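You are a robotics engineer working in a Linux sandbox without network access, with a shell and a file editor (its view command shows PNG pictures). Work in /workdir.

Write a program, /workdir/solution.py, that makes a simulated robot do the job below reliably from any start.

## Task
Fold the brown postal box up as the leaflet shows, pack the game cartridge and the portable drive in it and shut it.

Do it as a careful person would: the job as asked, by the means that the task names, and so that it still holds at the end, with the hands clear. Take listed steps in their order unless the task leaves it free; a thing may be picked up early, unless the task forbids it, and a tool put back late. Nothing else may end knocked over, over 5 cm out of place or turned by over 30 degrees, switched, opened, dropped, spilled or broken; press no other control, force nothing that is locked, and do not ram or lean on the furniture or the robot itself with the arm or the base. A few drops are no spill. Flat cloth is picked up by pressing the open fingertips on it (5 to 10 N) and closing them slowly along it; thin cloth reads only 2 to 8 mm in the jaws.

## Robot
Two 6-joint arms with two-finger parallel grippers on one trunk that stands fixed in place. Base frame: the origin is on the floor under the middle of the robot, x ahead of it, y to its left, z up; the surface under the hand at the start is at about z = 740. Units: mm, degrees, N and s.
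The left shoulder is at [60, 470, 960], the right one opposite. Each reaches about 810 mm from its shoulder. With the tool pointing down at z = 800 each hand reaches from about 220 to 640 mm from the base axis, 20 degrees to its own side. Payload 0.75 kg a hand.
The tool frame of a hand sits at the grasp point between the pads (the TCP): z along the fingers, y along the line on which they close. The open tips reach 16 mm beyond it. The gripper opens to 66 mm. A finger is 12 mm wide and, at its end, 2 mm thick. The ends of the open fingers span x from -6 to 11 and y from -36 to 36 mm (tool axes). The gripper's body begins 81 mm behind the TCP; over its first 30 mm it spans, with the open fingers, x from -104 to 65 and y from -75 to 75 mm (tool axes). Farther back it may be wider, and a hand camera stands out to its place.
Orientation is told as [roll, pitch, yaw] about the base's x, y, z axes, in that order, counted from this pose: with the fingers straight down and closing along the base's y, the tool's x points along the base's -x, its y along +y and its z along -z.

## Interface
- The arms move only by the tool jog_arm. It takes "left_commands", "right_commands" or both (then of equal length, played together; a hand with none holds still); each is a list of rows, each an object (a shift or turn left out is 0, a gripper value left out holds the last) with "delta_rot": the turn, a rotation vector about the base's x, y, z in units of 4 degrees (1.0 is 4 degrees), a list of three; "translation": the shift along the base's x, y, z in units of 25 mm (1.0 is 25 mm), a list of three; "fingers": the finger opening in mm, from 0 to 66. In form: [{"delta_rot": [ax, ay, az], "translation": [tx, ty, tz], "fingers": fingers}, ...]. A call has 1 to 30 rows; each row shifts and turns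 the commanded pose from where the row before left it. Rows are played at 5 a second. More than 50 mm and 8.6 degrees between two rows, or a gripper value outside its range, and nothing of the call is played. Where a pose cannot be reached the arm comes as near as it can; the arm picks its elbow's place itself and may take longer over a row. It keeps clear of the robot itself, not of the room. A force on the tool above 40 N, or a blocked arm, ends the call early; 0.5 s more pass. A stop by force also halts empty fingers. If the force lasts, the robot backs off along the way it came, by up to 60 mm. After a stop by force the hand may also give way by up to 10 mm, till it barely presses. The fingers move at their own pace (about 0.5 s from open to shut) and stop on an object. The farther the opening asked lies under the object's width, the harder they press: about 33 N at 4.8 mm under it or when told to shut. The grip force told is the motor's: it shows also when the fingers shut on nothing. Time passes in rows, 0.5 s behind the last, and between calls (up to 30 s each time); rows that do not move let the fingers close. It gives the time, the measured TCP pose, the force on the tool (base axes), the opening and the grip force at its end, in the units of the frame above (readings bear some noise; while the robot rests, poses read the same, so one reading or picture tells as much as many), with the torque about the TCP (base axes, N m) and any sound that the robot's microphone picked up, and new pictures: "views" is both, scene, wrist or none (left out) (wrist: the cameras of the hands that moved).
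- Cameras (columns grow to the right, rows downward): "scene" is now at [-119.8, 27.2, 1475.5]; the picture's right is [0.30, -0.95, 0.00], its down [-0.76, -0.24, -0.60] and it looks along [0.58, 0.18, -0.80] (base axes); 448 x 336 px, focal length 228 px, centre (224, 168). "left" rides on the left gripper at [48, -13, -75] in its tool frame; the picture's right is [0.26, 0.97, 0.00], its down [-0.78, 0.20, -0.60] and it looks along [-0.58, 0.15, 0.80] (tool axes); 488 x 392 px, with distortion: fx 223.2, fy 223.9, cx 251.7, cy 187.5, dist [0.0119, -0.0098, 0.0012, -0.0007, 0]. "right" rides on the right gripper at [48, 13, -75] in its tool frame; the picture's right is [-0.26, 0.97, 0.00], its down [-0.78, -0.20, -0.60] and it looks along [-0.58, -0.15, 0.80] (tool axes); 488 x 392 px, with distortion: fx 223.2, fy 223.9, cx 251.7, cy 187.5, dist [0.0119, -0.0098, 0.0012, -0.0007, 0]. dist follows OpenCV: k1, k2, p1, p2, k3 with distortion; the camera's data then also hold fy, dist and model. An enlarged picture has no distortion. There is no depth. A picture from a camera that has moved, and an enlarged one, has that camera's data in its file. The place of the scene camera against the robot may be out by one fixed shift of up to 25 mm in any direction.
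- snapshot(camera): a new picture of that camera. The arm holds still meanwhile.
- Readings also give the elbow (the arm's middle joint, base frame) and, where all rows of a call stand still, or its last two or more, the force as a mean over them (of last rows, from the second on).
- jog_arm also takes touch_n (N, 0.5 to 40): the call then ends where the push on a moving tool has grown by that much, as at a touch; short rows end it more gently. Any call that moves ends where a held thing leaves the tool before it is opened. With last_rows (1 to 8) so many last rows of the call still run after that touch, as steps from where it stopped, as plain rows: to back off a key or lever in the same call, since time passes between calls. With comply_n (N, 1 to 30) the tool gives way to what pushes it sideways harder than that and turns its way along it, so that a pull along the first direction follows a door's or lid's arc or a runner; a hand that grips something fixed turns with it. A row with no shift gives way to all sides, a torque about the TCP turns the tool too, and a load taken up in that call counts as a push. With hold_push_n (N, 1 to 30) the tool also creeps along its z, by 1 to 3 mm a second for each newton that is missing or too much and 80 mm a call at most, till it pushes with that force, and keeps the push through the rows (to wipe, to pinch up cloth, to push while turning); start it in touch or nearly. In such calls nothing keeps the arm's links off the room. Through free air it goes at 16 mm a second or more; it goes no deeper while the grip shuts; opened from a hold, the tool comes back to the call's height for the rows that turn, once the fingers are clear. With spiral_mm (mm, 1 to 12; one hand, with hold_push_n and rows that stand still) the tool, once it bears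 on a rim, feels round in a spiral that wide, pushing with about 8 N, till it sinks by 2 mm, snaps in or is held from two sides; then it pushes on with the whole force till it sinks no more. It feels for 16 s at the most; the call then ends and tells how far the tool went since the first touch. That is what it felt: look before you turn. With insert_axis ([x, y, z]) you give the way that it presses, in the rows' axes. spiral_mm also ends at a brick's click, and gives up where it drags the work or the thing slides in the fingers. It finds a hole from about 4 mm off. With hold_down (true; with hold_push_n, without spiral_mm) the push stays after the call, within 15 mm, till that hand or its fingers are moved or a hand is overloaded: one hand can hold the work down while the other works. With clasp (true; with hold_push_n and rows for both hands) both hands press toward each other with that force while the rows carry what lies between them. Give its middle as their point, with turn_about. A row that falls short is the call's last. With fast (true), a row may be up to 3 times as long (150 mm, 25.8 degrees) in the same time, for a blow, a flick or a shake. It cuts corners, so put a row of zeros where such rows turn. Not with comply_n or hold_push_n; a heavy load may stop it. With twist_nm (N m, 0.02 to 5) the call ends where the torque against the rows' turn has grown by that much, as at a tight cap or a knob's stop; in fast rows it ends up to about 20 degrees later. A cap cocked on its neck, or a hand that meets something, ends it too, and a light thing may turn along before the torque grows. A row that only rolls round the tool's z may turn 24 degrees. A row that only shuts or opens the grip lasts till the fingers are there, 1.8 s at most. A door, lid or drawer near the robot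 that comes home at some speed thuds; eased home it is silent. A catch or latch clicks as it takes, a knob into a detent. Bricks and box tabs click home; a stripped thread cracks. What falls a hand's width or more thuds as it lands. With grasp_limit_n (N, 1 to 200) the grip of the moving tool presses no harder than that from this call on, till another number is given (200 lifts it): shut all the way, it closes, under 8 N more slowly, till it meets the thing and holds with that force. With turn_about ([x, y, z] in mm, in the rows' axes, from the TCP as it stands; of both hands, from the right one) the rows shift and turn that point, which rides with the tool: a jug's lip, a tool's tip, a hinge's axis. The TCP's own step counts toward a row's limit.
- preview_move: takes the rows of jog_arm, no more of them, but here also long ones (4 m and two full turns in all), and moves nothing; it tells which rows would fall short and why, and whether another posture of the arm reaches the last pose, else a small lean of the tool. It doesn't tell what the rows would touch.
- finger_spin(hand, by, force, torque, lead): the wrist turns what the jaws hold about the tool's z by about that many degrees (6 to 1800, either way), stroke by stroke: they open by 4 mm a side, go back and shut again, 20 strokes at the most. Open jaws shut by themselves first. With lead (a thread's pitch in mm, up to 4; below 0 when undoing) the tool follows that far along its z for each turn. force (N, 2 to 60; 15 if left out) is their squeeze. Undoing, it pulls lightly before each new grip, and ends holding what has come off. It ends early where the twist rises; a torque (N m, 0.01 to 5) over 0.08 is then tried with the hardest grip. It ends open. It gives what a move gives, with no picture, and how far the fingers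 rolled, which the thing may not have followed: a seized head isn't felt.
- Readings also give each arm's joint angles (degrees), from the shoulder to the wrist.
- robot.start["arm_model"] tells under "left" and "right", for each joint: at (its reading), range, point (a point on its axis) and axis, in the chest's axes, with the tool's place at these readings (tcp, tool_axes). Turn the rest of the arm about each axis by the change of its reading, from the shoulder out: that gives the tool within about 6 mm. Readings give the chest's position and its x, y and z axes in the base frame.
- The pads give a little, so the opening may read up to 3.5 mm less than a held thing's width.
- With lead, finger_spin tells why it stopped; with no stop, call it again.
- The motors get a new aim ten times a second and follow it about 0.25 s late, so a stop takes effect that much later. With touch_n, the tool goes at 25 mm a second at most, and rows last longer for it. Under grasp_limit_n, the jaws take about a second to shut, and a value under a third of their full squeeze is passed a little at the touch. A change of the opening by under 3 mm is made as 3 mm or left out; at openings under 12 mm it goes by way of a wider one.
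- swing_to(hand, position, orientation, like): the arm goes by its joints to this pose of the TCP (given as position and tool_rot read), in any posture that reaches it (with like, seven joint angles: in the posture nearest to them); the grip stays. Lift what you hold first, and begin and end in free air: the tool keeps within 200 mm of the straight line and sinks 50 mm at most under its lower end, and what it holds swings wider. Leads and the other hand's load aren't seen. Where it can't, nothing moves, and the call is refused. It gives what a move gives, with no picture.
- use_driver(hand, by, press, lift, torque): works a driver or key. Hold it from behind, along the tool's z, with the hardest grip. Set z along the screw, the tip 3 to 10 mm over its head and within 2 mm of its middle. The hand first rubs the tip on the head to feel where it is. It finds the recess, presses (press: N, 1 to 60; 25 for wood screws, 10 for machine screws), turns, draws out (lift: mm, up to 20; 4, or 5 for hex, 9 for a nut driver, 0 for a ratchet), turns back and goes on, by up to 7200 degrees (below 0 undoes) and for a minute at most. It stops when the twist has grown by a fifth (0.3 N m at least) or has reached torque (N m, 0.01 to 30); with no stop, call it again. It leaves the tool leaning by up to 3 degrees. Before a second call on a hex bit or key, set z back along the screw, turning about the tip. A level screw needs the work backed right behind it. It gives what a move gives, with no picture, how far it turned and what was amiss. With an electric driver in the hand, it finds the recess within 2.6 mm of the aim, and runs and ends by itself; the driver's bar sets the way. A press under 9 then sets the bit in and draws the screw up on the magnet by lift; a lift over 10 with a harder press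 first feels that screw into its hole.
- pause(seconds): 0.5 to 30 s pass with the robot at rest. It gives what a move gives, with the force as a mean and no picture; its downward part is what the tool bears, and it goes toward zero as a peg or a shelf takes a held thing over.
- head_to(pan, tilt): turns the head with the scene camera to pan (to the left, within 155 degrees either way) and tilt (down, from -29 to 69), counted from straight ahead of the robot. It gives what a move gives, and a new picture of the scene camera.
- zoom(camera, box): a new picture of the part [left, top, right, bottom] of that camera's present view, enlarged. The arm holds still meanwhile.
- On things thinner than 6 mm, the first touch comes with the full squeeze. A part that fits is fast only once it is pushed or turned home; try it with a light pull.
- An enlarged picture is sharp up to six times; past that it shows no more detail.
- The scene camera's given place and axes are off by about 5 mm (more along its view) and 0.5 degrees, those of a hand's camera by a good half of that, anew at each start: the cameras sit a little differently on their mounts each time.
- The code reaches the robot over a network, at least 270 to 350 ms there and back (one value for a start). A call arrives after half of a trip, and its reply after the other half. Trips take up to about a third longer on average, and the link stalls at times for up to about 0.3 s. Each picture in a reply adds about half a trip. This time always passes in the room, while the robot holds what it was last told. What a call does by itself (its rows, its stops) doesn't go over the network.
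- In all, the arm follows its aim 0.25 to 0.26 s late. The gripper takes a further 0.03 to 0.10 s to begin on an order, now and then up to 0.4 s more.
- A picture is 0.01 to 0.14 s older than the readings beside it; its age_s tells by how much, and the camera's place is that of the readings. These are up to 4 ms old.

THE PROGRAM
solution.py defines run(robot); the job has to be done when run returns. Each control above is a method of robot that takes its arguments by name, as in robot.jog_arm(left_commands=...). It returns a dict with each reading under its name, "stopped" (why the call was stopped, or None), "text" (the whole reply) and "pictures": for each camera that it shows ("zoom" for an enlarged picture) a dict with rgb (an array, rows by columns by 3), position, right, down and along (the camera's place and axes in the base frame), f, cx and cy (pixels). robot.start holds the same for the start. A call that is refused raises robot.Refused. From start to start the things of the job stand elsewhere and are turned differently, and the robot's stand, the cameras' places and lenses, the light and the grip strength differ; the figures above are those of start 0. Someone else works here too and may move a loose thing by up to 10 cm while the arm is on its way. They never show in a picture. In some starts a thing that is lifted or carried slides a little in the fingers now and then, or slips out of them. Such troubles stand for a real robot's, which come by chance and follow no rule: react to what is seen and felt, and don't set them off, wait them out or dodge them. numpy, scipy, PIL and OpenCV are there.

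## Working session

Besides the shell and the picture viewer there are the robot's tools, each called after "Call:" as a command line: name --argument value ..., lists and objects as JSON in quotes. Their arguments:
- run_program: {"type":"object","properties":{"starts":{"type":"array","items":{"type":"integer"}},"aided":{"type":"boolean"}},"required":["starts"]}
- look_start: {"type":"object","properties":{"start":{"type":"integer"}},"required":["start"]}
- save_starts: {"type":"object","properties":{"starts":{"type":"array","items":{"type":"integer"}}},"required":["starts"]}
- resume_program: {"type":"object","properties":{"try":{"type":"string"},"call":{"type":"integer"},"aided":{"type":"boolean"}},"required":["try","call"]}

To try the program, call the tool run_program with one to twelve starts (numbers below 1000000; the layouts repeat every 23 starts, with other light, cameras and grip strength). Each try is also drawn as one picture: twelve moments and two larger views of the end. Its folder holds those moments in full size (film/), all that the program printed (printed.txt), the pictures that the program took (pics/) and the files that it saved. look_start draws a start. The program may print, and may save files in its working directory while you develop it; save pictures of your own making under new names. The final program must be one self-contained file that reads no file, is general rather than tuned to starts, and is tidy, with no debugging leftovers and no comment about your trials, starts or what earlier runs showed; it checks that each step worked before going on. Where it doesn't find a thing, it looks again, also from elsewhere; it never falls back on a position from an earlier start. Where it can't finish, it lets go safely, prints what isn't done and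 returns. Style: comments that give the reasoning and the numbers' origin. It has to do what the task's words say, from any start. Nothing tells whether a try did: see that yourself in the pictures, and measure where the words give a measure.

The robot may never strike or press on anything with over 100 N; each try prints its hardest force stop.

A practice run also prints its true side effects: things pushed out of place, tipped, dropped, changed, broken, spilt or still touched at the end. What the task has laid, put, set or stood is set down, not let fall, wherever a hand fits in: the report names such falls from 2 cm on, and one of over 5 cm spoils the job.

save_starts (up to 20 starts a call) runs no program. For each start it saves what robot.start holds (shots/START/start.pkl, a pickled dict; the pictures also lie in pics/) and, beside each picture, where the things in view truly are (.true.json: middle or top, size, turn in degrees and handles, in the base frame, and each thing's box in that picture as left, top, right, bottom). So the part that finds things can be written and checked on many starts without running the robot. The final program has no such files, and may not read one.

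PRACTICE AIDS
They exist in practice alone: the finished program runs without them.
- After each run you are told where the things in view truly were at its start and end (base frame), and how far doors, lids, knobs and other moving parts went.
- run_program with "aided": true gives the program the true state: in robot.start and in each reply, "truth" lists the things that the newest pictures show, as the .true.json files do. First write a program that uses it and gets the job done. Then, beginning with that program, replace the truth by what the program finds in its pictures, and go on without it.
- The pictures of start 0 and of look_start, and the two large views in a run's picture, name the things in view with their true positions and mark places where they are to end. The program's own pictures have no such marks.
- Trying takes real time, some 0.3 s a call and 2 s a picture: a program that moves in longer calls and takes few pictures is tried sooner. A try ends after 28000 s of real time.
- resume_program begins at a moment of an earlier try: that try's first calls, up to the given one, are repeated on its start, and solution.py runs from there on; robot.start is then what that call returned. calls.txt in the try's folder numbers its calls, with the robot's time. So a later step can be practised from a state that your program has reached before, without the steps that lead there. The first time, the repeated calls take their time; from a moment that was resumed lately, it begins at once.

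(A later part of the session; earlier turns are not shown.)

```bash
cd /workdir; cat dev/fold.py
```

```text
def sind(a): return np.sin(np.radians(a))
def cosd(a): return np.cos(np.radians(a))
def wrap(a): return (a+180)%360-180
FLOOR=2.5
# crease: place along it, the panel and point of the free edge, how far inside the anchor finger may stand, last gap
FOLDS={'side-':(0,'side-',(-134.6,0),30,152),'side+':(0,'side+',(134.6,0),30,152),
       'top':(0,'inner',(0,-163.4),32,175),'front':(0,'top',(0,-119.1),20,0),
       'wing-':(185,'wing-',(-121.7,185),26,148),'wing+':(185,'wing+',(121.7,185),26,148),'flap':(0,'flap',(0,269.4),32,172)}
class Crease:
    """Hand poses across a flat-lying crease: u runs outward over the panel, z up from the table."""
    def __init__(s,box,name,flip=1,tilt=0):
        Rs,ps=box.frames(); k=IDX[name]; j=PARENT[k]; along,panel,point,s.most,s.over=FOLDS[name]
        s.name,s.flip,s.tilt=name,flip,tilt
        a=Rs[j]@AXIS[k]; s.a=unit(a*[1,1,0]); s.u=np.cross(UP,s.a)
        s.o=Rs[j]@(PIVOT[k]+abs(AXIS[k])*along)+ps[j]; s.o[2]=TABLE
        s.edge=s.local(box.at(panel,(*point,-HALF_T))); mid=s.local(box.at(panel,(*point,0)))-[0,HALF_T]
        s.length=np.linalg.norm(mid); s.angle=np.degrees(np.arctan2(mid[1],mid[0]))
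    def at(s,box): return Crease(box,s.name,s.flip,s.tilt)
    def pose(s,u,z,lean,opening,press=None,inward=0,share=0):
        c=s.u*cosd(lean)+UP*sind(lean); R=tool_axes(rotv(c*s.tilt)@(s.u*sind(lean)-UP*cosd(lean)),c*s.flip)
        low=-4.75*np.sign(R[2,0])*min(1,abs(s.tilt)/3); foot=s.o+s.u*(u-2.8)+UP*z
        p=foot-R@(TIP+[low,-s.flip*(opening/2+2.8),0])
        return (p,R) if press is None else (p,R,-UP*press-s.u*inward,foot+c*opening*share)
    def outer(s,u,z,lean,opening,inward=0,press=0):
        p,R=s.pose(u+2.8-(opening+2.8)*cosd(lean),z-(opening+2.8)*sind(lean),lean,opening)
        return p,R,-s.u*inward-UP*press,s.o+s.u*u+UP*z
    def local(s,P): return np.array([(P-s.o)@s.u,P[2]-TABLE])
def best_crease(hand,box,name,u0,last_lean,fussy):
    options=[Crease(box,name,f,t) for f in (1,-1) for t in (0,-12,12,-22,22)]
    ease=[hand.ease([c.pose(u0,FLOOR,a,g) for a,g in zip(np.linspace(-3.5,last_lean,4),(66,60,55,45))]+[c.pose(u0,60,0,66)]) for c in options]
    k=int(np.argmax([min(e,12)-abs(c.tilt)*fussy-(50 if e<0 else 0) for c,e in zip(options,ease)])); return options[k],ease[k]
def travel(rig,p,R,grip,height=850):
    L=rig.left; here,now=L.pose
    if np.linalg.norm(here-p)>70 or np.linalg.norm(turn_between(now,R))>40:
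        if here[2]<height-5: rig.line(L,[*here[:2],height])
        rig.swing(L,[*p[:2],max(height,p[2])],R,grip=grip,grasp_limit_n=200); rig.sync(L)
    rig.line(L,p,R,grip=grip,step=18,grasp_limit_n=200)
def let_go(rig,c,u0,lean,height):
    L=rig.left; gs=np.linspace(L.opening,66,int((66-L.opening)/7)+3)[1:]
    rig.follow(L,[c.pose(u0,FLOOR,lean,g,6) for g in gs]+[c.pose(u0,4+height*t,lean*(1-t*t),66) for t in np.linspace(0.1,1,10)],list(gs)+[66]*10,learn=False,grasp_limit_n=200)
def prise(rig,box,name,attempt=0):
    L=rig.left; c=Crease(box,name); length=c.length; u0=-6; level=-np.degrees(3.4/(length-u0)); N=19; S=(14,17,12)[attempt%3]
    flat=c.edge[1]<3.5
    c,ease=best_crease(L,box,name,u0,45,1.0 if flat else 0.25); last=45
    if flat and c.tilt:
        c2,ease2=best_crease(L,box,name,u0,30,1.0)
        if abs(c2.tilt)<abs(c.tilt): c,ease,last=c2,ease2,30
    if ease<0: raise Halted('out of reach')
    high=75 if name=='front' else 30+c.edge[1]; g=66 if name=='front' else min(66,length-u0+6)
    travel(rig,*c.pose(u0,high,level,g),g); box=see(rig,box,{name:5},'above'); c=c.at(box)
    if name=='front': u0=max(c.local(box.at('inner',(0,-163.4,-HALF_T)))[0]-3,c.edge[0]+1)+2-66
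    for z in (17,9): rig.line(L,*c.pose(u0,z,level,g),step=5)
    rig.follow(L,[c.pose(u0,z,level,g,f,0,0.5) for z,f in ((5,0),(FLOOR,0),(FLOOR,3),(FLOOR,N/2),(FLOOR,N-2))],learn=False); tips(c,'down')
    u0=c.local(L.tip(-c.flip))[0]; span=c.edge[0]-u0
    rig.follow(L,[c.pose(u0,FLOOR,level,span,N-2,1,0.5)]*4,[0]*4,learn=False,grasp_limit_n=6.5); tips(c,'close')
    u0=min(c.local(L.tip(-c.flip))[0],-3); g=L.opening
    leans=np.r_[level,level,level+(30-level)*np.linspace(0,1,7)[1:]**1.3,np.arange(37.5,last+1,7.5)]; shares=np.r_[0.5,0.25,0*leans[2:]]
    ff=L.false_force(c.pose(u0,FLOOR,14,g),c.pose(u0,FLOOR,15,g))[2]
    rig.follow(L,[c.pose(u0,FLOOR,a,g-3*max(a,0)/30,N-0.15*ff,1.5,share) for a,share in zip(leans,shares)],[0]*len(leans),learn=False,grasp_limit_n=S); tips(c,'lift')
    held=L.squeeze>3 and L.opening>length-14; out='%.1f>%.1f/%.1f'%(g,L.opening,L.squeeze)
    if held: rig.call('pause',seconds=3)
    let_go(rig,c,u0,last,high+10); box[name]=(0.64*last-7 if held else 3)
    box=see(rig,box,{name:10},'prised'); log('RES',name,'S',S,'tilt',c.tilt,'HELD' if held else 'LOST',last,out,'rest %.1f'%c.at(box).angle)
    return box
def fold_over(rig,box,name,hold=8):
    L=rig.left; c=Crease(box,name); u0=max(c.edge[0]+3-66,-c.most)
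    c,ease=best_crease(L,box,name,u0,45,0.25); log(name,'over flip',c.flip,'tilt',c.tilt,'ease',ease)
    if ease<0: raise Halted('out of reach')
    high=80 if name=='front' else c.edge[1]+12; top=c.pose(u0,high,0,66)
    if np.linalg.norm(turn_between(L.pose[1],top[1]))>8 or np.linalg.norm(L.pose[0]-top[0])>45:
        travel(rig,*top,66); box=see(rig,box,{name:5},'again'); c=c.at(box); u0=max(c.edge[0]+3-66,-c.most)
    for z in (high,8): rig.line(L,*c.pose(u0,z,0,66),step=8)
    rig.follow(L,[c.pose(u0,z,0,66,f) for z,f in ((5,0),(FLOOR,0),(FLOOR,3),(FLOOR,6),(FLOOR,10))],learn=False); tips(c,'press')
    u0=c.local(L.tip(-c.flip))[0]; leans=np.linspace(0,45,11)
    slant=np.degrees(np.arcsin(np.minimum((c.edge[1]-2-u0*sind(leans))/c.length,1))); slant=np.minimum(slant,max(slant[0],58))
    if name=='front': slant=np.minimum(slant,93-leans)
    gs=np.minimum(c.length*cosd(slant)-u0*cosd(leans)-0.0875*c.edge[1]+1.5*sind(slant)-2*leans/45,64)
    rig.follow(L,[c.pose(u0,FLOOR,0,gs[0],12)]*3,[gs[0]-5]*3,learn=False,grasp_limit_n=5)
    rig.follow(L,[c.pose(u0,FLOOR,a,g,12,1) for a,g in zip(leans[1:],gs[1:])],gs[1:]-3,learn=False); tips(c,'lean %.0f %.1f'%(slant[-1],gs[-1]))
    done=slant[-1]>49 and name!='front'
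    if done:
        gs=np.linspace(min(L.opening,gs[-1]+2),6,8)[1:]
        for part,force in ((gs[:2],7),(gs[2:],13)):
            rig.follow(L,[c.pose(u0,FLOOR,45,max(g,10),12,1) for g in part],part,learn=False,grasp_limit_n=force); tips(c,'shut %.1f'%part[-1])
            if L.opening>part[-1]+9: done=False; break
    rig.call('pause',seconds=hold if done or name=='front' else 1); let_go(rig,c,u0,45,75 if name in('front','top') else 55); box[name if name!='top' else 'inner']=88 if done else 50
    return see(rig,box,{name:10},'folded')
def flatten(rig,box,force=24):
    L=rig.left; flat=lambda b:folded(b,front=0); u0=-45
    c,ease=best_crease(L,flat(box),'top',u0,35,0.25)
    travel(rig,*c.pose(u0,70,0,66),66); box=see(rig,box,{'inner':5},'again'); c=c.at(flat(box))
    rig.line(L,*c.pose(u0,8,0,66),step=8)
    rig.follow(L,[c.pose(u0,z,0,66,f) for z,f in ((5,0),(FLOOR,0),(FLOOR,3),(FLOOR,6),(FLOOR,10))],learn=False); tips(c,'press')
    u0=c.local(L.tip(-c.flip))[0]
    def across(angle,radius=31):
        u,z=7+radius*cosd(angle)+1.5*sind(angle)-u0,radius*sind(angle)-1.5*cosd(angle)-2.5
        return np.degrees(np.arctan2(z,u)),min(np.hypot(u,z),66)
    start=box['top']+box['inner']; way=[across(a) for a in np.linspace(start-3,165,14)]
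    way=[(a,66) for a in np.linspace(0,way[0][0],6)[1:-1]]+way
    rig.follow(L,[c.pose(u0,FLOOR,a,g,12,0.5) for a,g in way],[g for a,g in way],learn=False,grasp_limit_n=200,views='scene'); tips(c,'over')
    g=L.opening
    rig.follow(L,[c.pose(u0,FLOOR,a,g,f,0,share) for a,f,share in ((12,14,0.4),(8,17,0.7),(4,20,1),(0,force,1),(-3,force,1))],learn=False,views='scene'); tips(c,'flatten')
    rig.call('pause',seconds=5)
    way=[(8,g,14,0.5)]+[(*across(a),10,0) for a in np.linspace(162,95,9)]+[(a,66,8,0) for a in (24,16,8,0)]
    rig.follow(L,[c.pose(u0,FLOOR,a,g,f,0,share) for a,g,f,share in way]+[c.pose(u0,z,0,66) for z in (4,10,22,38,55,75)],[w[1] for w in way]+[66]*6,learn=False)
    box['top'],box['inner']=10,92
    return see(rig,box,{'top':5,'inner':10},'flattened')
def facing(box,name):
    c=Crease(box,name); return np.degrees(np.arccos(c.u@unit((c.o-SHOULDER['left'])*[1,1,0])))
def prise_score(hand,box,name):
    c,ease=best_crease(hand,box,name,-6,45,0.6); psi=facing(box,name)
    return min(ease,12)-0.6*abs(c.tilt)-max(60-psi,0)-0.1*max(psi-146,0)
def raise_panel(rig,box,name,rest):
    for attempt in range(7):
        angle=Crease(box,name).angle
        if angle>rest: return box
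        try: box=prise(rig,box,name,attempt) if angle<15 else fold_over(rig,box,name)
        except Halted as e: box=recover(rig,box,e)
    raise Halted('not raised')
def recover(rig,box,e):
    log('RES halted',e); L=rig.left; rig.line(L,L.pose[0]+[0,0,6],grip=66,grasp_limit_n=200); rig.line(L,L.pose[0]+[0,0,70]); return see(rig,box,{},'halted')
def turned(box,point,turn):
    b=box.copy(); P=box.at('base',point); T=rotv(box.R@turn); b.R=T@box.R; b.p=P+T@(box.p-P); return b
def wall_pose(box,name,flip,z=27):
    c=Crease(box,name); R=tool_axes(-UP,c.u*flip)
    return tcp_for(c.o+UP*z+c.u*3,R),R
def moved(box,goal,t):
    b=box.copy(); mid=np.array([0,50,0.]); b.R=rotv([0,0,t*wrap(goal.yaw-box.yaw)])@box.R
    b.p=(1-t)*(box.p+box.R@mid)+t*(goal.p+goal.R@mid)-b.R@mid; return b
def drag(rig,box,goal):
    L=rig.left
    for _ in range(3):
        if np.linalg.norm((box.p-goal.p)[:2])<22 and abs(wrap(box.yaw-goal.yaw))<9: break
        options=[(n,f,e) for n in ('side-','side+') if box[n]>65 for f in (1,-1) for e in (1,0.6)]
        score=[min(L.ease([wall_pose(moved(box,goal,t),n,f) for t in np.linspace(0,e,7)]),10)+5*e for n,f,e in options]
        name,flip,end=options[int(np.argmax(score))]; log('drag',name,flip,end,max(score))
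        travel(rig,*wall_pose(box,name,flip,75),36); box=see(rig,box,{name:5},'wall')
        for z in (52,27): rig.line(L,*wall_pose(box,name,flip,z),step=9)
        rig.follow(L,[wall_pose(box,name,flip)]*3,[0]*3,grasp_limit_n=25)
        n=int(max(np.linalg.norm(box.p-goal.p)/10,abs(wrap(box.yaw-goal.yaw))/3.5)*end)+3
        new=moved(box,goal,end)
        rig.follow(L,[wall_pose(moved(box,goal,t),name,flip,31) for t in np.linspace(0,end,n)]+[wall_pose(new,name,flip,z) for z in (29,27)],learn=False)
        rig.follow(L,[wall_pose(new,name,flip,z) for z in (27,27,27,40,58,75)],[36]*6,grasp_limit_n=200)
        box=see(rig,new,{name:5},'dragged')
    return box
def ear_pose(box,name,angle,flip,depth=11,radius=34):
    b=box.copy(); b[name]=angle; Rs,ps=b.frames(); k=IDX[name]; sx=1 if name[-1]=='+' else -1; sy=np.sign(PIVOT[k][1])
    R=tool_axes(-sx*Rs[k][:,0],flip*Rs[k][:,2])
    return tcp_for(Rs[k]@[sx*(132.6-depth),sy*(60.7+radius),0]+ps[k],R),R
def fold_ear(rig,box,name,over):
    L=rig.left; t=box[name]; sy=np.sign(PIVOT[IDX[name]][1])
    ease,flip=max((L.ease([ear_pose(box,name,a,f) for a in np.linspace(t,over,6)]),f) for f in (1,-1))
    if ease<0: raise Halted('out of reach')
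    travel(rig,*ear_pose(box,name,t,flip,-40),30); box=see(rig,box,{name:5},'ear'); t=box[name]
    for d in (-8,11): rig.line(L,*ear_pose(box,name,t,flip,d),step=8)
    rig.follow(L,[ear_pose(box,name,t,flip)]*3,[0]*3,grasp_limit_n=20)
    pitched=turned(box,(0,sy*60.7,0),[4*sy,0,0]); pitched.p[2]-=1
    rig.follow(L,[ear_pose(pitched,name,a,flip) for a in np.r_[t,np.linspace(t,over,25)]],learn=False)
    rig.call('pause',seconds=7)
    rig.follow(L,[ear_pose(pitched if a>110 else box,name,a,flip) for a in np.linspace(over,92,10)[1:]],learn=False)
    rig.follow(L,[ear_pose(box,name,92,flip,d) for d in (11,11,11,0,-15,-30,-45)],[24]*7,grasp_limit_n=200); box[name]=85
    return see(rig,box,{name:10},'eared')
def folded(box,**angles):
    b=box.copy()
    for name,angle in angles.items(): b[name]=angle
    return b
def shifted(pose,by): return (pose[0]+by,*pose[1:])
def tip_forward(rig,box,over=88):
    L=rig.left
    def pose(box,name,flip,a,depth=37):
        b=turned(folded(box,**{'side'+name[-1]:90}),(0,-64,0),[a,0,0]); b.p[2]+=min(a/10,1)
        return ear_pose(b,name,90,flip,depth,28)
    ease,name,flip=max((L.ease([pose(box,n,f,a) for a in np.linspace(0,over,9)]),n,f) for n in ('back ear-','back ear+') for f in (1,-1)); log('tip',ease,name,flip)
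    if ease<0: raise Halted('out of reach')
    travel(rig,*ear_pose(box,name,box[name],flip,-40,28),30); box=see(rig,box,{name:5},'ear')
    for d in (-8,35): rig.line(L,*ear_pose(box,name,box[name],flip,d,28),step=9)
    rig.follow(L,[ear_pose(box,name,box[name],flip,35,28)]*4,[0]*4,grasp_limit_n=200); log('  held',L.opening)
    way=np.linspace(0,over,25)
    for part in (way[:7],way[7:13],way[13:]):
        rig.follow(L,[pose(box,name,flip,a,35) for a in part],learn=False,views='scene'); log('  tipped',part[-1],L.opening,L.force,truth())
    rig.call('pause',seconds=5)
    rig.follow(L,[pose(box,name,flip,a,35) for a in np.r_[np.linspace(over,4,20)[1:],2,0]],learn=False)
    rig.follow(L,[pose(box,name,flip,0,d) for d in (35,35,35,22,5,-15,-30,-45)],[26]*8,grasp_limit_n=200); box['front']=47
    return see(rig,box,{'front':10},'tipped')
def rim_pose(box,flip,short=2):
    Rs,ps=box.frames(); k=IDX['top']; R=tool_axes(Rs[k][:,1],flip*Rs[k][:,2])
    return tcp_for(Rs[k]@[0,-112.1-short,0]+ps[k],R),R
def bend_top(rig,box,goal,over=44):
    L=rig.left
    def way(box):
        rest=folded(box,front=50,top=20)
        out=[folded(box,front=a) for a in np.linspace(box['front'],90,10)]+[folded(box,front=90,top=a) for a in np.linspace(box['top'],over,11)[1:]]
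        back=[folded(box,front=90-40*t,top=over+t*(20-over)) for t in np.linspace(0,1,13)[1:]]
        n=int(max(np.linalg.norm(box.p-goal.p)/10,abs(wrap(box.yaw-goal.yaw))/3.5))+3
        return out,back+[moved(rest,goal,t) for t in np.linspace(0,1,n)]
    ease,flip=max((L.ease([rim_pose(b,f) for b in sum(way(box),[])[::3]]),f) for f in (1,-1)); log('bend',ease,flip)
    if ease<0: raise Halted('out of reach')
    travel(rig,*rim_pose(box,flip,80),34,880); box=see(rig,box,{'front':5},'rim'); out,back=way(box)
    for d in (55,2): rig.line(L,*rim_pose(box,flip,d),step=9)
    rig.follow(L,[rim_pose(box,flip)]*4,[0]*4,grasp_limit_n=200); log('  held',L.opening)
    for part in (out[:10],out[10:15],out[15:]):
        rig.follow(L,[rim_pose(b,flip) for b in part],learn=False,views='scene'); log('  bent',L.opening,L.force,truth())
    rig.call('pause',seconds=3)
    rig.follow(L,[rim_pose(b,flip) for b in back],learn=False)
    rig.follow(L,[rim_pose(back[-1],flip,d) for d in (2,2,2,15,35,55,70,80)],[34]*8,grasp_limit_n=200)
    return see(rig,back[-1],{'front':10,'top':10},'bent')
def roll_front(rig,box):
    L=rig.left; free={'front':10,'top':10}; g=44; high=86
    ease,flip=max((L.ease([Crease(box,'front',f).pose(u,z,0,g) for u,z in ((70,110),(50,high),(-80,high),(-60,15),(0,15))]),f) for f in (1,-1)); c=Crease(box,'front',flip)
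    rim=lambda:c.local(box.at('inner',(0,-163.4,-HALF_T)))
    u,z=rim(); travel(rig,*c.pose(u+14,z+12,0,g),g,860); rig.line(L,*c.pose(u+14,high-6,0,g),step=9)
    u+=4
    for _ in range(3):
        was=box.p.copy(); rig.follow(L,[c.pose(u-d,high-6+d/8,0,g) for d in np.linspace(-5,40,10)]); box=see(rig,box,free,'pushed')
        c=c.at(box); u=c.local(L.tip(-flip))[0]-5
        if np.linalg.norm(box.p-was)<32: break
    def arc(centre,radius,a): return centre[0]-radius*sind(a)+HALF_T*cosd(a),centre[1]+radius*cosd(a)+HALF_T*sind(a)
    def lean_on(u,z,a,f,g):
        p,R=c.pose(u+2.8*np.clip((90-a)/20,-0,1),z,0,g); return p,R,-f*(c.u*cosd(a)+UP*sind(a)),c.o+c.u*u+UP*z
    way=[lean_on(x,high,0,1,g) for x in np.arange(u,4,-6)]+[lean_on(*arc((0,49.6),38,a),a,np.interp(a,[0,30],[2,6]),g) for a in np.linspace(6,96,16)]
    rig.follow(L,way[:-8],learn=False,views='scene'); tips(c,'lean')
    rig.follow(L,way[-8:],learn=False,views='scene'); tips(c,'level')
    way=[]
    for a in np.linspace(102,130,8):
        u,z=arc((-7,49),34,a); gap=min(g,1.0-u+np.interp(a,[102,120],[3,0])); way.append(((*c.pose(u,z,0,gap),-UP*7*sind(a),c.o+c.u*u+UP*z),gap))
    rig.follow(L,[w[0] for w in way],[w[1] for w in way],learn=False,views='scene'); tips(c,'roll')
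    gap=L.opening
    rig.follow(L,[c.pose(3-gap,h,5*t,gap,f) for t,h,f in zip(np.linspace(0,1,7),np.linspace(z-2,5,7),(7,7,7,7,6,5,3))],learn=False,views='scene'); tips(c,'down')
    gs=np.linspace(gap,8,10)[1:]
    rig.follow(L,[c.pose(2-x,5,5,x,2) for x in np.r_[gs,8,8]],np.r_[gs-2,0,0],learn=False,views='scene',grasp_limit_n=200); tips(c,'in')
    rig.heard.clear()
    for attempt in range(3):
        seat(rig,c)
        if attempt or rig.clicks(): break
    box=unhand(rig,c,box)
    for attempt in range(3):
        box=press_top(rig,box)
        if rig.clicks(): break
        c=c.at(box); travel(rig,*c.pose(-18.3,75,0,30),30); rig.line(L,*c.pose(-18.3,16,0,30),step=9); seat(rig,c); box=unhand(rig,c,box)
    log('RES latch',rig.clicks(),attempt,brief('front','top','inner'))
    return box
def seat(rig,c):
    L=rig.left; mid=lambda z,g,f=0:c.pose(-3.3-g/2,z,0,g,f,0,0.5)
    rig.follow(L,[mid(z,22) for z in (8,10,15,17)],[22]*4,learn=False,grasp_limit_n=200)
    rig.follow(L,[mid(17,10)]*6,[0]*6,learn=False,grasp_limit_n=9)
    for limit in (9,12,8):
        rig.follow(L,[mid(9,10,f) for f in (4,8)+(10,)*6],[0]*8,learn=False,views='scene',grasp_limit_n=limit); tips(c,'seat %d %d'%(limit,rig.clicks()))
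        if rig.clicks()>1: break
def unhand(rig,c,box):
    L=rig.left; z=c.local(L.tip())[1]
    way=[(-16,z,20),(-24,z+3,30),(-34,z+8,44),(-44,z+14,60),(-47,z+24,66),(-47,z+40,66),(-44,75,66),(-40,90,66)]
    rig.follow(L,[c.pose(u,z,0,g) for u,z,g in way],[g for u,z,g in way],grasp_limit_n=200)
    return see(rig,folded(box,front=90,top=90,inner=90),{'front':5,'top':5,'inner':5},'rolled')
def press_top(rig,box,forces=(10,20),u=-4.5):
    L=rig.left
    def pose(box,flip,z,press=None):
        c=Crease(box,'front'); R=tool_axes(-UP,c.a*flip); P=c.o+c.u*u+UP*z
        return (tcp_for(P,R),R) if press is None else (tcp_for(P,R),R,-UP*press,P)
    ease,flip=max((L.ease([pose(box,f,z) for z in (90,45)]),f) for f in (1,-1)); c=Crease(box,'front')
    travel(rig,*pose(box,flip,85),60); box=see(rig,box,{'front':5,'top':5,'inner':5},'press'); c=c.at(box)
    rig.line(L,*pose(box,flip,60),step=9)
    rig.follow(L,[pose(box,flip,z) for z in (56,53)],learn=False)
    for f in forces:
        rig.follow(L,[pose(box,flip,52,f)]*4,learn=False,views='scene'); log('   press',f,c.local(L.tip()),L.force,brief('front',*WATCH))
    rig.follow(L,[pose(box,flip,52,f) for f in (15,5)]+[pose(box,flip,z) for z in (55,62,75,90)],learn=False)
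    return see(rig,box,{'front':5,'top':5,'inner':5},'pressed')
def peek(rig,box):
    L=rig.left; R=tool_axes(-UP-0.2*box.R[:,1],box.R[:,0]); R=R if R[:,0]@box.R[:,1]>0 else R*[-1,-1,1]
    travel(rig,tcp_for(box.at('base',(47,-15,62)),R),R,66); v=rig.wrist_view(L); u,w=v.project(box.at('base',(47,-55,5)))
    rig.call('zoom',camera='left',box=[int(u-50),int(w-40),int(u+50),int(w+40)]); log('peek',truth())
def item_pose(x,y,yaw,z):
    R=tool_axes(-UP,np.array([-sind(yaw),cosd(yaw),0])); return tcp_for([x,y,z],R),R
def pull_closer(rig,item):
    L=rig.left; at=np.array([item[0],item[1],TABLE+16]); out=(at-SHOULDER['left'])*[1,1,0]; far=np.linalg.norm(out); out/=far
    R=tool_axes(out*sind(35)-UP*cosd(35),np.cross(UP,out)); end=at-out*(far-545)
    def pose(P,z,press=None):
        foot=P+UP*z; p=tcp_for(foot+R[:,0]*4.75*np.sign(R[2,0]),R)
        return (p,R) if press is None else (p,R,-UP*press,foot)
    travel(rig,*pose(at,40),26); rig.line(L,*pose(at,5),step=8)
    rig.follow(L,[pose(at,0,f) for f in (0,3,6)]+[pose(P,0,6) for P in np.linspace(at,end,12)]+[pose(end,z) for z in (5,15,40)],learn=False)
    return (*end[:2],item[2])
def pack(rig,box,name,item,width,across):
    L=rig.left
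    def grips(item): return max((L.ease([item_pose(item[0],item[1],item[2]+f,z) for z in (830,745)]),f) for f in (0,180))
    if grips(item)[0]<0: item=pull_closer(rig,item)
    turn=grips(item)[1]; travel(rig,*item_pose(item[0],item[1],item[2]+turn,810),66); item=see_item(rig,name,item)
    x,y,yaw=item[0],item[1],item[2]+turn
    for z in (768,745): rig.line(L,*item_pose(x,y,yaw,z),step=10)
    rig.follow(L,[item_pose(x,y,yaw,745)]*5,[0]*5,grasp_limit_n=25); low=L.tip()[2]-TABLE; log('gripped',L.opening,L.squeeze,low)
    X,Y,_=box.at('base',(across,3,0))
    ease,yaw2=max((L.ease([item_pose(X,Y,box.yaw+f,z) for z in (830,748)]),box.yaw+f) for f in (90,270))
    rig.line(L,*item_pose(x,y,yaw,815),step=15); rig.swing(L,*item_pose(X,Y,yaw2,815)); log('carried',L.opening)
    for z in (800,757): rig.line(L,*item_pose(X,Y,yaw2,z),step=8)
    rig.line(L,*item_pose(X,Y,yaw2,TABLE+low+2.5),step=4)
    rig.follow(L,[item_pose(X,Y,yaw2,TABLE+low+z) for z in (2.5,2.5,2.5,10,25,45,70)],[width+6]*7,grasp_limit_n=200)
    return see(rig,box,{},'packed')
def front_grip(box,flip,z=18):
    R=tool_axes(-box.R[:,2],flip*box.R[:,1]); return tcp_for(box.at('base',(0,-60.5,z)),R),R
def raise_back(rig,box,over=85):
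    L=rig.left
    def tipped(a): b=turned(box,(0,64,0),[-a,0,0]); b.p[2]+=min(a/5,1.5); return b
    ease,flip=max((L.ease([front_grip(tipped(a),f) for a in np.linspace(0,over,8)]),f) for f in (1,-1)); log('back',ease,flip)
    if ease<0: raise Halted('out of reach')
    travel(rig,*front_grip(box,flip,90),40); box=see(rig,box,{},'back')
    for z in (58,18): rig.line(L,*front_grip(box,flip,z),step=9)
    rig.follow(L,[front_grip(box,flip)]*4,[0]*4,grasp_limit_n=200); log('  held',L.opening)
    rig.follow(L,[front_grip(tipped(a),flip) for a in np.linspace(0,over,25)[1:]],learn=False,views='scene'); log('  tipped',L.opening,L.force,truth())
    rig.call('pause',seconds=7)
    rig.follow(L,[front_grip(tipped(a),flip) for a in np.r_[np.linspace(over,4,20)[1:],2,0]],learn=False)
    rig.follow(L,[front_grip(box,flip,z) for z in (18,18,18,30,50,70,90)],[40]*7,grasp_limit_n=200); box['back']=45
    return see(rig,box,{'back':10},'backed')
def lid_grip(box,flip,depth=16,ahead=17):
    Rs,ps=box.frames(); k=IDX['lid']; R=tool_axes(-Rs[k][:,1],flip*Rs[k][:,2])
    return tcp_for(Rs[k]@[0,230.2-depth,ahead]+ps[k],R),R
def crease_lid(rig,box,over=55):
    L=rig.left
    def way(box): return [folded(box,back=a) for a in np.linspace(box['back'],91,9)]+[folded(box,back=91,lid=a) for a in np.linspace(box['lid'],over,11)[1:]]
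    ease,flip=max((L.ease([lid_grip(b,f) for b in way(box)[::2]]),f) for f in (1,-1)); log('lid',ease,flip)
    if ease<0: raise Halted('out of reach')
    travel(rig,*lid_grip(box,flip,-35),66,930); box=see(rig,box,{'back':5},'lid'); boxes=way(box)
    for d in (-8,16): rig.line(L,*lid_grip(box,flip,d),step=8)
    rig.follow(L,[lid_grip(box,flip)]*4,[0]*4,grasp_limit_n=10); log('  held',L.opening)
    def pushed(b,f): p,R=lid_grip(b,flip); return p,R,R[:,2]*f,p
    rig.follow(L,[pushed(b,np.interp(b['back'],[60,91],[0,5])) for b in boxes[:9]],learn=False,views='scene'); log('  up',L.opening,L.force,truth())
    rig.follow(L,[pushed(b,np.interp(b['lid'],[20,45],[7,1])) for b in boxes[9:]],learn=False,views='scene'); log('  over',L.opening,L.force,truth())
    rig.call('pause',seconds=6); rest=folded(box,back=55,lid=0.64*over-6)
    rig.follow(L,[lid_grip(folded(box,back=91+t*(55-91),lid=over+t*(rest['lid']-over)),flip) for t in np.linspace(0,1,13)[1:]],learn=False)
    rig.follow(L,[lid_grip(rest,flip,d) for d in (16,16,16,5,-10,-25,-40)],[66]*7,grasp_limit_n=200)
    return see(rig,rest,{'back':10,'lid':10},'creased')
def lid_pose(box,flip,ahead=0,above=0,press=None):
    forward_=-box.R[:,1]; a=max(box['back']+box['lid'],106); R=tool_axes(-UP,box.R[:,0]*flip)
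    corner=box.at('lid',(0,230.2,-HALF_T))+12*(forward_*cosd(a)-UP*sind(a))+forward_*ahead+UP*above
    p=tcp_for(corner-forward_*4.75*np.clip((180-a)/30,0,1),R)
    return (p,R) if press is None else (p,R,-UP*press,corner)
def shut_lid(rig,box,entry=86,force=10):
    L=rig.left
    def way(box):
        b0,l0=box['back'],box['lid']
        return [folded(box,back=b0+t*(92-b0),lid=l0+t*(max(l0,45)-l0)) for t in np.linspace(0,1,22)]+[folded(box,back=b,lid=t-b) for t in np.linspace(max(l0,45)+92,180,19)[1:] for b in [np.interp(t,[137,150,166,178],[92,entry,entry,90])]]
    ease,flip=max((L.ease([lid_pose(b,f) for b in way(box)[::6]]),f) for f in (1,-1)); log('shut',ease,flip)
    travel(rig,*lid_pose(box,flip,-15,50),40,930); box=see(rig,box,{'back':5,'lid':5,'flap':5},'behind'); boxes=way(box)
    rig.line(L,*lid_pose(box,flip,-12),step=10)
    for a,b in ((0,12),(12,22),(22,28),(28,32),(32,36),(36,40)):
        rig.follow(L,[lid_pose(x,flip,min(i/6,3)) for i,x in enumerate(boxes)][a:b],learn=False,views='scene')
        log('   shut',L.tip()-lid_pose(boxes[b-1],flip)[0]-[0,0,-16],L.force,brief('back','lid','flap','wing-','wing+','inner','side-'))
    rig.follow(L,[lid_pose(boxes[-1],flip,3,0,f) for f in (4,8,force)],learn=False,views='scene'); log('   down',L.tip(),L.force,brief('back','lid','flap','wing-','wing+','inner','side-'))
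    rig.call('pause',seconds=12)
    rig.follow(L,[lid_pose(boxes[-1],flip,3,0,5)]+[lid_pose(boxes[-1],flip,3,z) for z in (3,10,25,45,70,100)],learn=False,views='scene'); log('RES lid',truth())
    return see(rig,boxes[-1],{'back':5,'lid':5},'shut')
```

Call:
run_program --starts '[0,2,3,6,12,14,17,18,19,22]' --aided true

```text
start 0: the program ran to its end; ended at 924 s after 416 calls; force stops 1, the hardest at 40 N; side effects: none; picture: runs/067_start0/film.png
truly, at the start (base frame, mm): brown postal box middle [408.0, 292.0, 741.0], turned -29.0 degrees; game cartridge middle [351.0, 13.0, 748.0], turned 175.0 degrees; brown postal box inside top [409.0, 293.0, 743.0], turned -29.0 degrees; portable drive middle [458.0, 53.0, 748.0], turned 136.0 degrees; new stick module middle [439.0, -820.0, 775.0], turned -89.0 degrees; gamepad faceplate middle [445.0, -840.0, 776.0], turned -90.0 degrees; brown postal box back wall middle [451.0, 369.0, 741.0], turned to -0.0 degrees (shut 90.0, open 0.0); brown postal box left side middle [311.0, 345.0, 741.0], turned to -0.0 degrees (shut 90.0, open 0.0); modular gamepad shell middle [428.0, -840.0, 761.0], turned -90.0 degrees; brown postal box left back ear middle [353.0, 422.0, 741.0], turned to 0.0 degrees (shut 90.0, open 0.0); right stick module middle [439.0, -860.0, 775.0], turned -91.0 degrees; brown postal box front wall middle [366.0, 214.0, 741.0], turned to -0.0 degrees (shut 90.0, open 0.0); brown postal box lid middle [490.0, 442.0, 741.0], turned to -0.0 degrees (shut 90.0, open 0.0); brown postal box right side middle [505.0, 239.0, 741.0], turned to -0.0 degrees (shut 90.0, open 0.0); brown postal box right back ear middle [547.0, 316.0, 741.0], turned to 0.0 degrees (shut 90.0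, open 0.0); brown postal box left lid wing middle [404.0, 492.0, 741.0], turned to 0.0 degrees (shut 90.0, open 0.0)
truly, at the end (base frame, mm): brown postal box middle [407.0, 246.0, 741.0], turned -4.0 degrees; game cartridge middle [374.0, 237.0, 751.0], turned -94.0 degrees; brown postal box inside top [407.0, 248.0, 743.0], turned -4.0 degrees; portable drive middle [439.0, 229.0, 751.0], turned 86.0 degrees; brown postal box lid flap middle [411.0, 303.0, 889.0], turned to 98.3 degrees (shut 90.0, open 0.0); brown postal box wall top middle [403.0, 185.0, 790.0], turned to 88.1 degrees (shut 90.0, open 0.0); brown postal box inner wall middle [403.0, 189.0, 766.0], turned to 91.0 degrees (shut 90.0, open 0.0); brown postal box front wall middle [402.0, 182.0, 766.0], turned to 89.4 degrees (shut 90.0, open 0.0); brown postal box lid middle [413.0, 331.0, 837.0], turned to 49.4 degrees (shut 90.0, open 0.0); brown postal box left lid wing middle [331.0, 319.0, 837.0], turned to 92.3 degrees (shut 90.0, open 0.0); brown postal box left side middle [321.0, 253.0, 766.0], turned to 89.2 degrees (shut 90.0, open 0.0); brown postal box right side middle [494.0, 240.0, 766.0], turned to 89.2 degrees (shut 90.0, open 0.0); brown postal box left back ear middle [352.0, 312.0, 766.0], turned to 88.9 degrees (shut 90.0, open 0.0); brown postal box right back ear middle [471.0, 303.0, 766.0], turned to 89.0 degrees (shut 90.0, open 0.0); brown postal box back wall middle [413.0, 326.0, 760.0], turned to 50.0 degrees (shut 90.0, open 0.0); network lead middle [312.0, -263.0, 743.0]
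truly, parts that move: brown postal box back wall turns from 90 (shut) to 0 (open) degrees: -0 at the start, -1 to 80.8 on the way, 50 at the end; brown postal box left side turns from 90 (shut) to 0 (open) degrees: -0 at the start, -0 to 149.7 on the way, 89.2 at the end; brown postal box left back ear turns from 90 (shut) to 0 (open) degrees: 0 at the start, -32.5 to 156.4 on the way, 88.9 at the end; brown postal box front wall turns from 90 (shut) to 0 (open) degrees: -0 at the start, -0 to 90.8 on the way, 89.4 at the end; brown postal box lid turns from 90 (shut) to 0 (open) degrees: -0 at the start, -0.1 to 85 on the way, 49.4 at the end; brown postal box right side turns from 90 (shut) to 0 (open) degrees: -0 at the start, -0 to 150.7 on the way, 89.2 at the end; brown postal box right back ear turns from 90 (shut) to 0 (open) degrees: 0 at the start, -37.7 to 156.3 on the way, 89 at the end; brown postal box left lid wing turns from 90 (shut) to 0 (open) degrees: 0 at the start, 0 to 155.3 on the way, 92.3 at the end
[416] END (407,246,741,-4,t0) flap=98.3 top=88.1 inner=91.0 front=89.4 lid=49.4 wing-=92.3 side-=89.2 side+=89.2 back ear-=88.9 back ear+=89.0 back=50.0

start 2: the program ran to its end; ended at 813 s after 381 calls; force stops 0; side effects: none; picture: runs/067_start2/film.png
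truly, at the start (base frame, mm): brown postal box middle [459.0, 327.0, 741.0], turned 29.0 degrees; game cartridge middle [341.0, 6.0, 748.0], turned -138.0 degrees; brown postal box inside top [458.0, 328.0, 743.0], turned 29.0 degrees; portable drive middle [514.0, 60.0, 748.0], turned -163.0 degrees; video plug middle [430.0, -102.0, 745.0], turned -90.0 degrees; video lead middle [310.0, -130.0, 743.0]; brown postal box back wall middle [416.0, 404.0, 741.0], turned to -0.0 degrees (shut 90.0, open 0.0); video plug middle [430.0, -158.0, 745.0], turned -90.0 degrees; brown postal box lid middle [376.0, 476.0, 741.0], turned to -0.0 degrees (shut 90.0, open 0.0); brown postal box right back ear middle [513.0, 457.0, 741.0], turned to 0.0 degrees (shut 90.0, open 0.0); brown postal box left back ear middle [320.0, 350.0, 741.0], turned to 0.0 degrees (shut 90.0, open 0.0); brown postal box right lid wing middle [461.0, 527.0, 741.0], turned to 0.0 degrees (shut 90.0, open 0.0); brown postal box left lid wing middle [287.0, 430.0, 741.0], turned to 0.0 degrees (shut 90.0, open 0.0); brown postal box right side middle [556.0, 381.0, 741.0], turned to -0.0 degrees (shut 90.0, open 0.0); brown postal box left side middle [362.0, 273.0, 741.0], turned to -0.0 degrees (shut 90.0, open 0.0); brown postal box left front ear middle [406.0, 194.0, 741.0], turned to -0.0 degrees (shut 90.0, open 0.0)
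truly, at the end (base frame, mm): brown postal box middle [420.0, 244.0, 741.0], turned -2.0 degrees; game cartridge middle [386.0, 247.0, 751.0], turned 88.0 degrees; brown postal box inside top [420.0, 245.0, 743.0], turned -2.0 degrees; portable drive middle [454.0, 252.0, 751.0], turned -92.0 degrees; brown postal box lid flap middle [429.0, 460.0, 797.0], turned to 95.3 degrees (shut 90.0, open 0.0); brown postal box right lid wing middle [508.0, 405.0, 778.0], turned to 94.1 degrees (shut 90.0, open 0.0); brown postal box lid middle [427.0, 412.0, 760.0], turned to 18.6 degrees (shut 90.0, open 0.0); brown postal box left lid wing middle [345.0, 412.0, 778.0], turned to 90.7 degrees (shut 90.0, open 0.0); brown postal box right back ear middle [483.0, 304.0, 766.0], turned to 85.6 degrees (shut 90.0, open 0.0); brown postal box back wall middle [424.0, 332.0, 741.0], turned to 0.0 degrees (shut 90.0, open 0.0); brown postal box right side middle [507.0, 240.0, 766.0], turned to 89.2 degrees (shut 90.0, open 0.0); brown postal box left side middle [333.0, 247.0, 766.0], turned to 89.1 degrees (shut 90.0, open 0.0); brown postal box wall top middle [418.0, 183.0, 790.0], turned to 87.3 degrees (shut 90.0, open 0.0); brown postal box inner wall middle [418.0, 187.0, 766.0], turned to 91.8 degrees (shut 90.0, open 0.0); brown postal box front wall middle [418.0, 179.0, 766.0], turned to 89.4 degrees (shut 90.0, open 0.0); brown postal box right front ear middle [475.0, 181.0, 766.0], turned to 89.6 degrees (shut 90.0, open 0.0)
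truly, parts that move: brown postal box back wall turns from 90 (shut) to 0 (open) degrees: -0 at the start, -1.1 to 7.3 on the way, 0 at the end; brown postal box lid turns from 90 (shut) to 0 (open) degrees: -0 at the start, -0.3 to 42.6 on the way, 18.6 at the end; brown postal box right back ear turns from 90 (shut) to 0 (open) degrees: 0 at the start, -27.8 to 155.3 on the way, 85.6 at the end; brown postal box left back ear turns from 90 (shut) to 0 (open) degrees: 0 at the start, -51.8 to 102.3 on the way, 59.2 at the end; brown postal box right lid wing turns from 90 (shut) to 0 (open) degrees: 0 at the start, 0 to 158 on the way, 94.1 at the end; brown postal box left lid wing turns from 90 (shut) to 0 (open) degrees: 0 at the start, 0 to 152.6 on the way, 90.7 at the end; brown postal box right side turns from 90 (shut) to 0 (open) degrees: -0 at the start, -0 to 148.3 on the way, 89.2 at the end; brown postal box left side turns from 90 (shut) to 0 (open) degrees: -0 at the start, -0 to 152.7 on the way, 89.1 at the end
[381] HALT stopped in row 17 (left hand): the arm was blocked (forearm on something outside); the commanded pose is now the measured one

start 3: the program ran to its end; ended at 761 s after 344 calls; force stops 0; side effects: none; picture: runs/067_start3/film.png
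truly, at the start (base frame, mm): brown postal box middle [317.0, 311.0, 741.0], turned -112.0 degrees; game cartridge middle [259.0, 74.0, 748.0], turned 177.0 degrees; brown postal box inside top [318.0, 311.0, 743.0], turned -112.0 degrees; portable drive middle [527.0, 50.0, 748.0], turned -81.0 degrees; brown postal box left side middle [359.0, 414.0, 741.0], turned to 0.0 degrees (shut 90.0, open 0.0); brown postal box left front ear middle [275.0, 448.0, 741.0], turned to -0.0 degrees (shut 90.0, open 0.0); brown postal box left back ear middle [440.0, 381.0, 741.0], turned to 0.0 degrees (shut 90.0, open 0.0); left lock ring middle [439.0, -820.0, 774.0], turned -90.0 degrees; brown postal box front wall middle [235.0, 345.0, 741.0], turned to -0.0 degrees (shut 90.0, open 0.0); new stick module middle [440.0, -820.0, 775.0], turned -89.0 degrees; brown postal box back wall middle [399.0, 278.0, 741.0], turned to -0.0 degrees (shut 90.0, open 0.0); network plug middle [435.0, -291.0, 746.0], turned -90.0 degrees; gamepad faceplate middle [445.0, -840.0, 776.0], turned -90.0 degrees; modular gamepad shell middle [429.0, -840.0, 761.0], turned -90.0 degrees; brown postal box left lid wing middle [516.0, 338.0, 741.0], turned to 0.0 degrees (shut 90.0, open 0.0); right lock ring middle [439.0, -860.0, 774.0], turned -90.0 degrees
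truly, at the end (base frame, mm): brown postal box middle [424.0, 238.0, 741.0], turned -3.0 degrees; game cartridge middle [259.0, 74.0, 748.0], turned 177.0 degrees; brown postal box inside top [424.0, 240.0, 743.0], turned -3.0 degrees; portable drive middle [527.0, 50.0, 748.0], turned -81.0 degrees; brown postal box left side middle [337.0, 242.0, 766.0], turned to 89.6 degrees (shut 90.0, open 0.0); brown postal box front wall middle [421.0, 174.0, 766.0], turned to 89.4 degrees (shut 90.0, open 0.0); brown postal box wall top middle [421.0, 177.0, 790.0], turned to 86.5 degrees (shut 90.0, open 0.0); brown postal box inner wall middle [421.0, 181.0, 766.0], turned to 92.6 degrees (shut 90.0, open 0.0); video lead middle [310.0, -130.0, 743.0]; video plug middle [431.0, -102.0, 745.0], turned -90.0 degrees; brown postal box left back ear middle [367.0, 302.0, 766.0], turned to 89.8 degrees (shut 90.0, open 0.0); video plug middle [431.0, -158.0, 745.0], turned -90.0 degrees; brown postal box right side middle [511.0, 233.0, 766.0], turned to 89.2 degrees (shut 90.0, open 0.0); brown postal box back wall middle [428.0, 321.0, 756.0], turned to 36.5 degrees (shut 90.0, open 0.0); brown postal box right back ear middle [487.0, 296.0, 766.0], turned to 88.9 degrees (shut 90.0, open 0.0); brown postal box left lid wing middle [350.0, 384.0, 821.0], turned to 92.5 degrees (shut 90.0, open 0.0)
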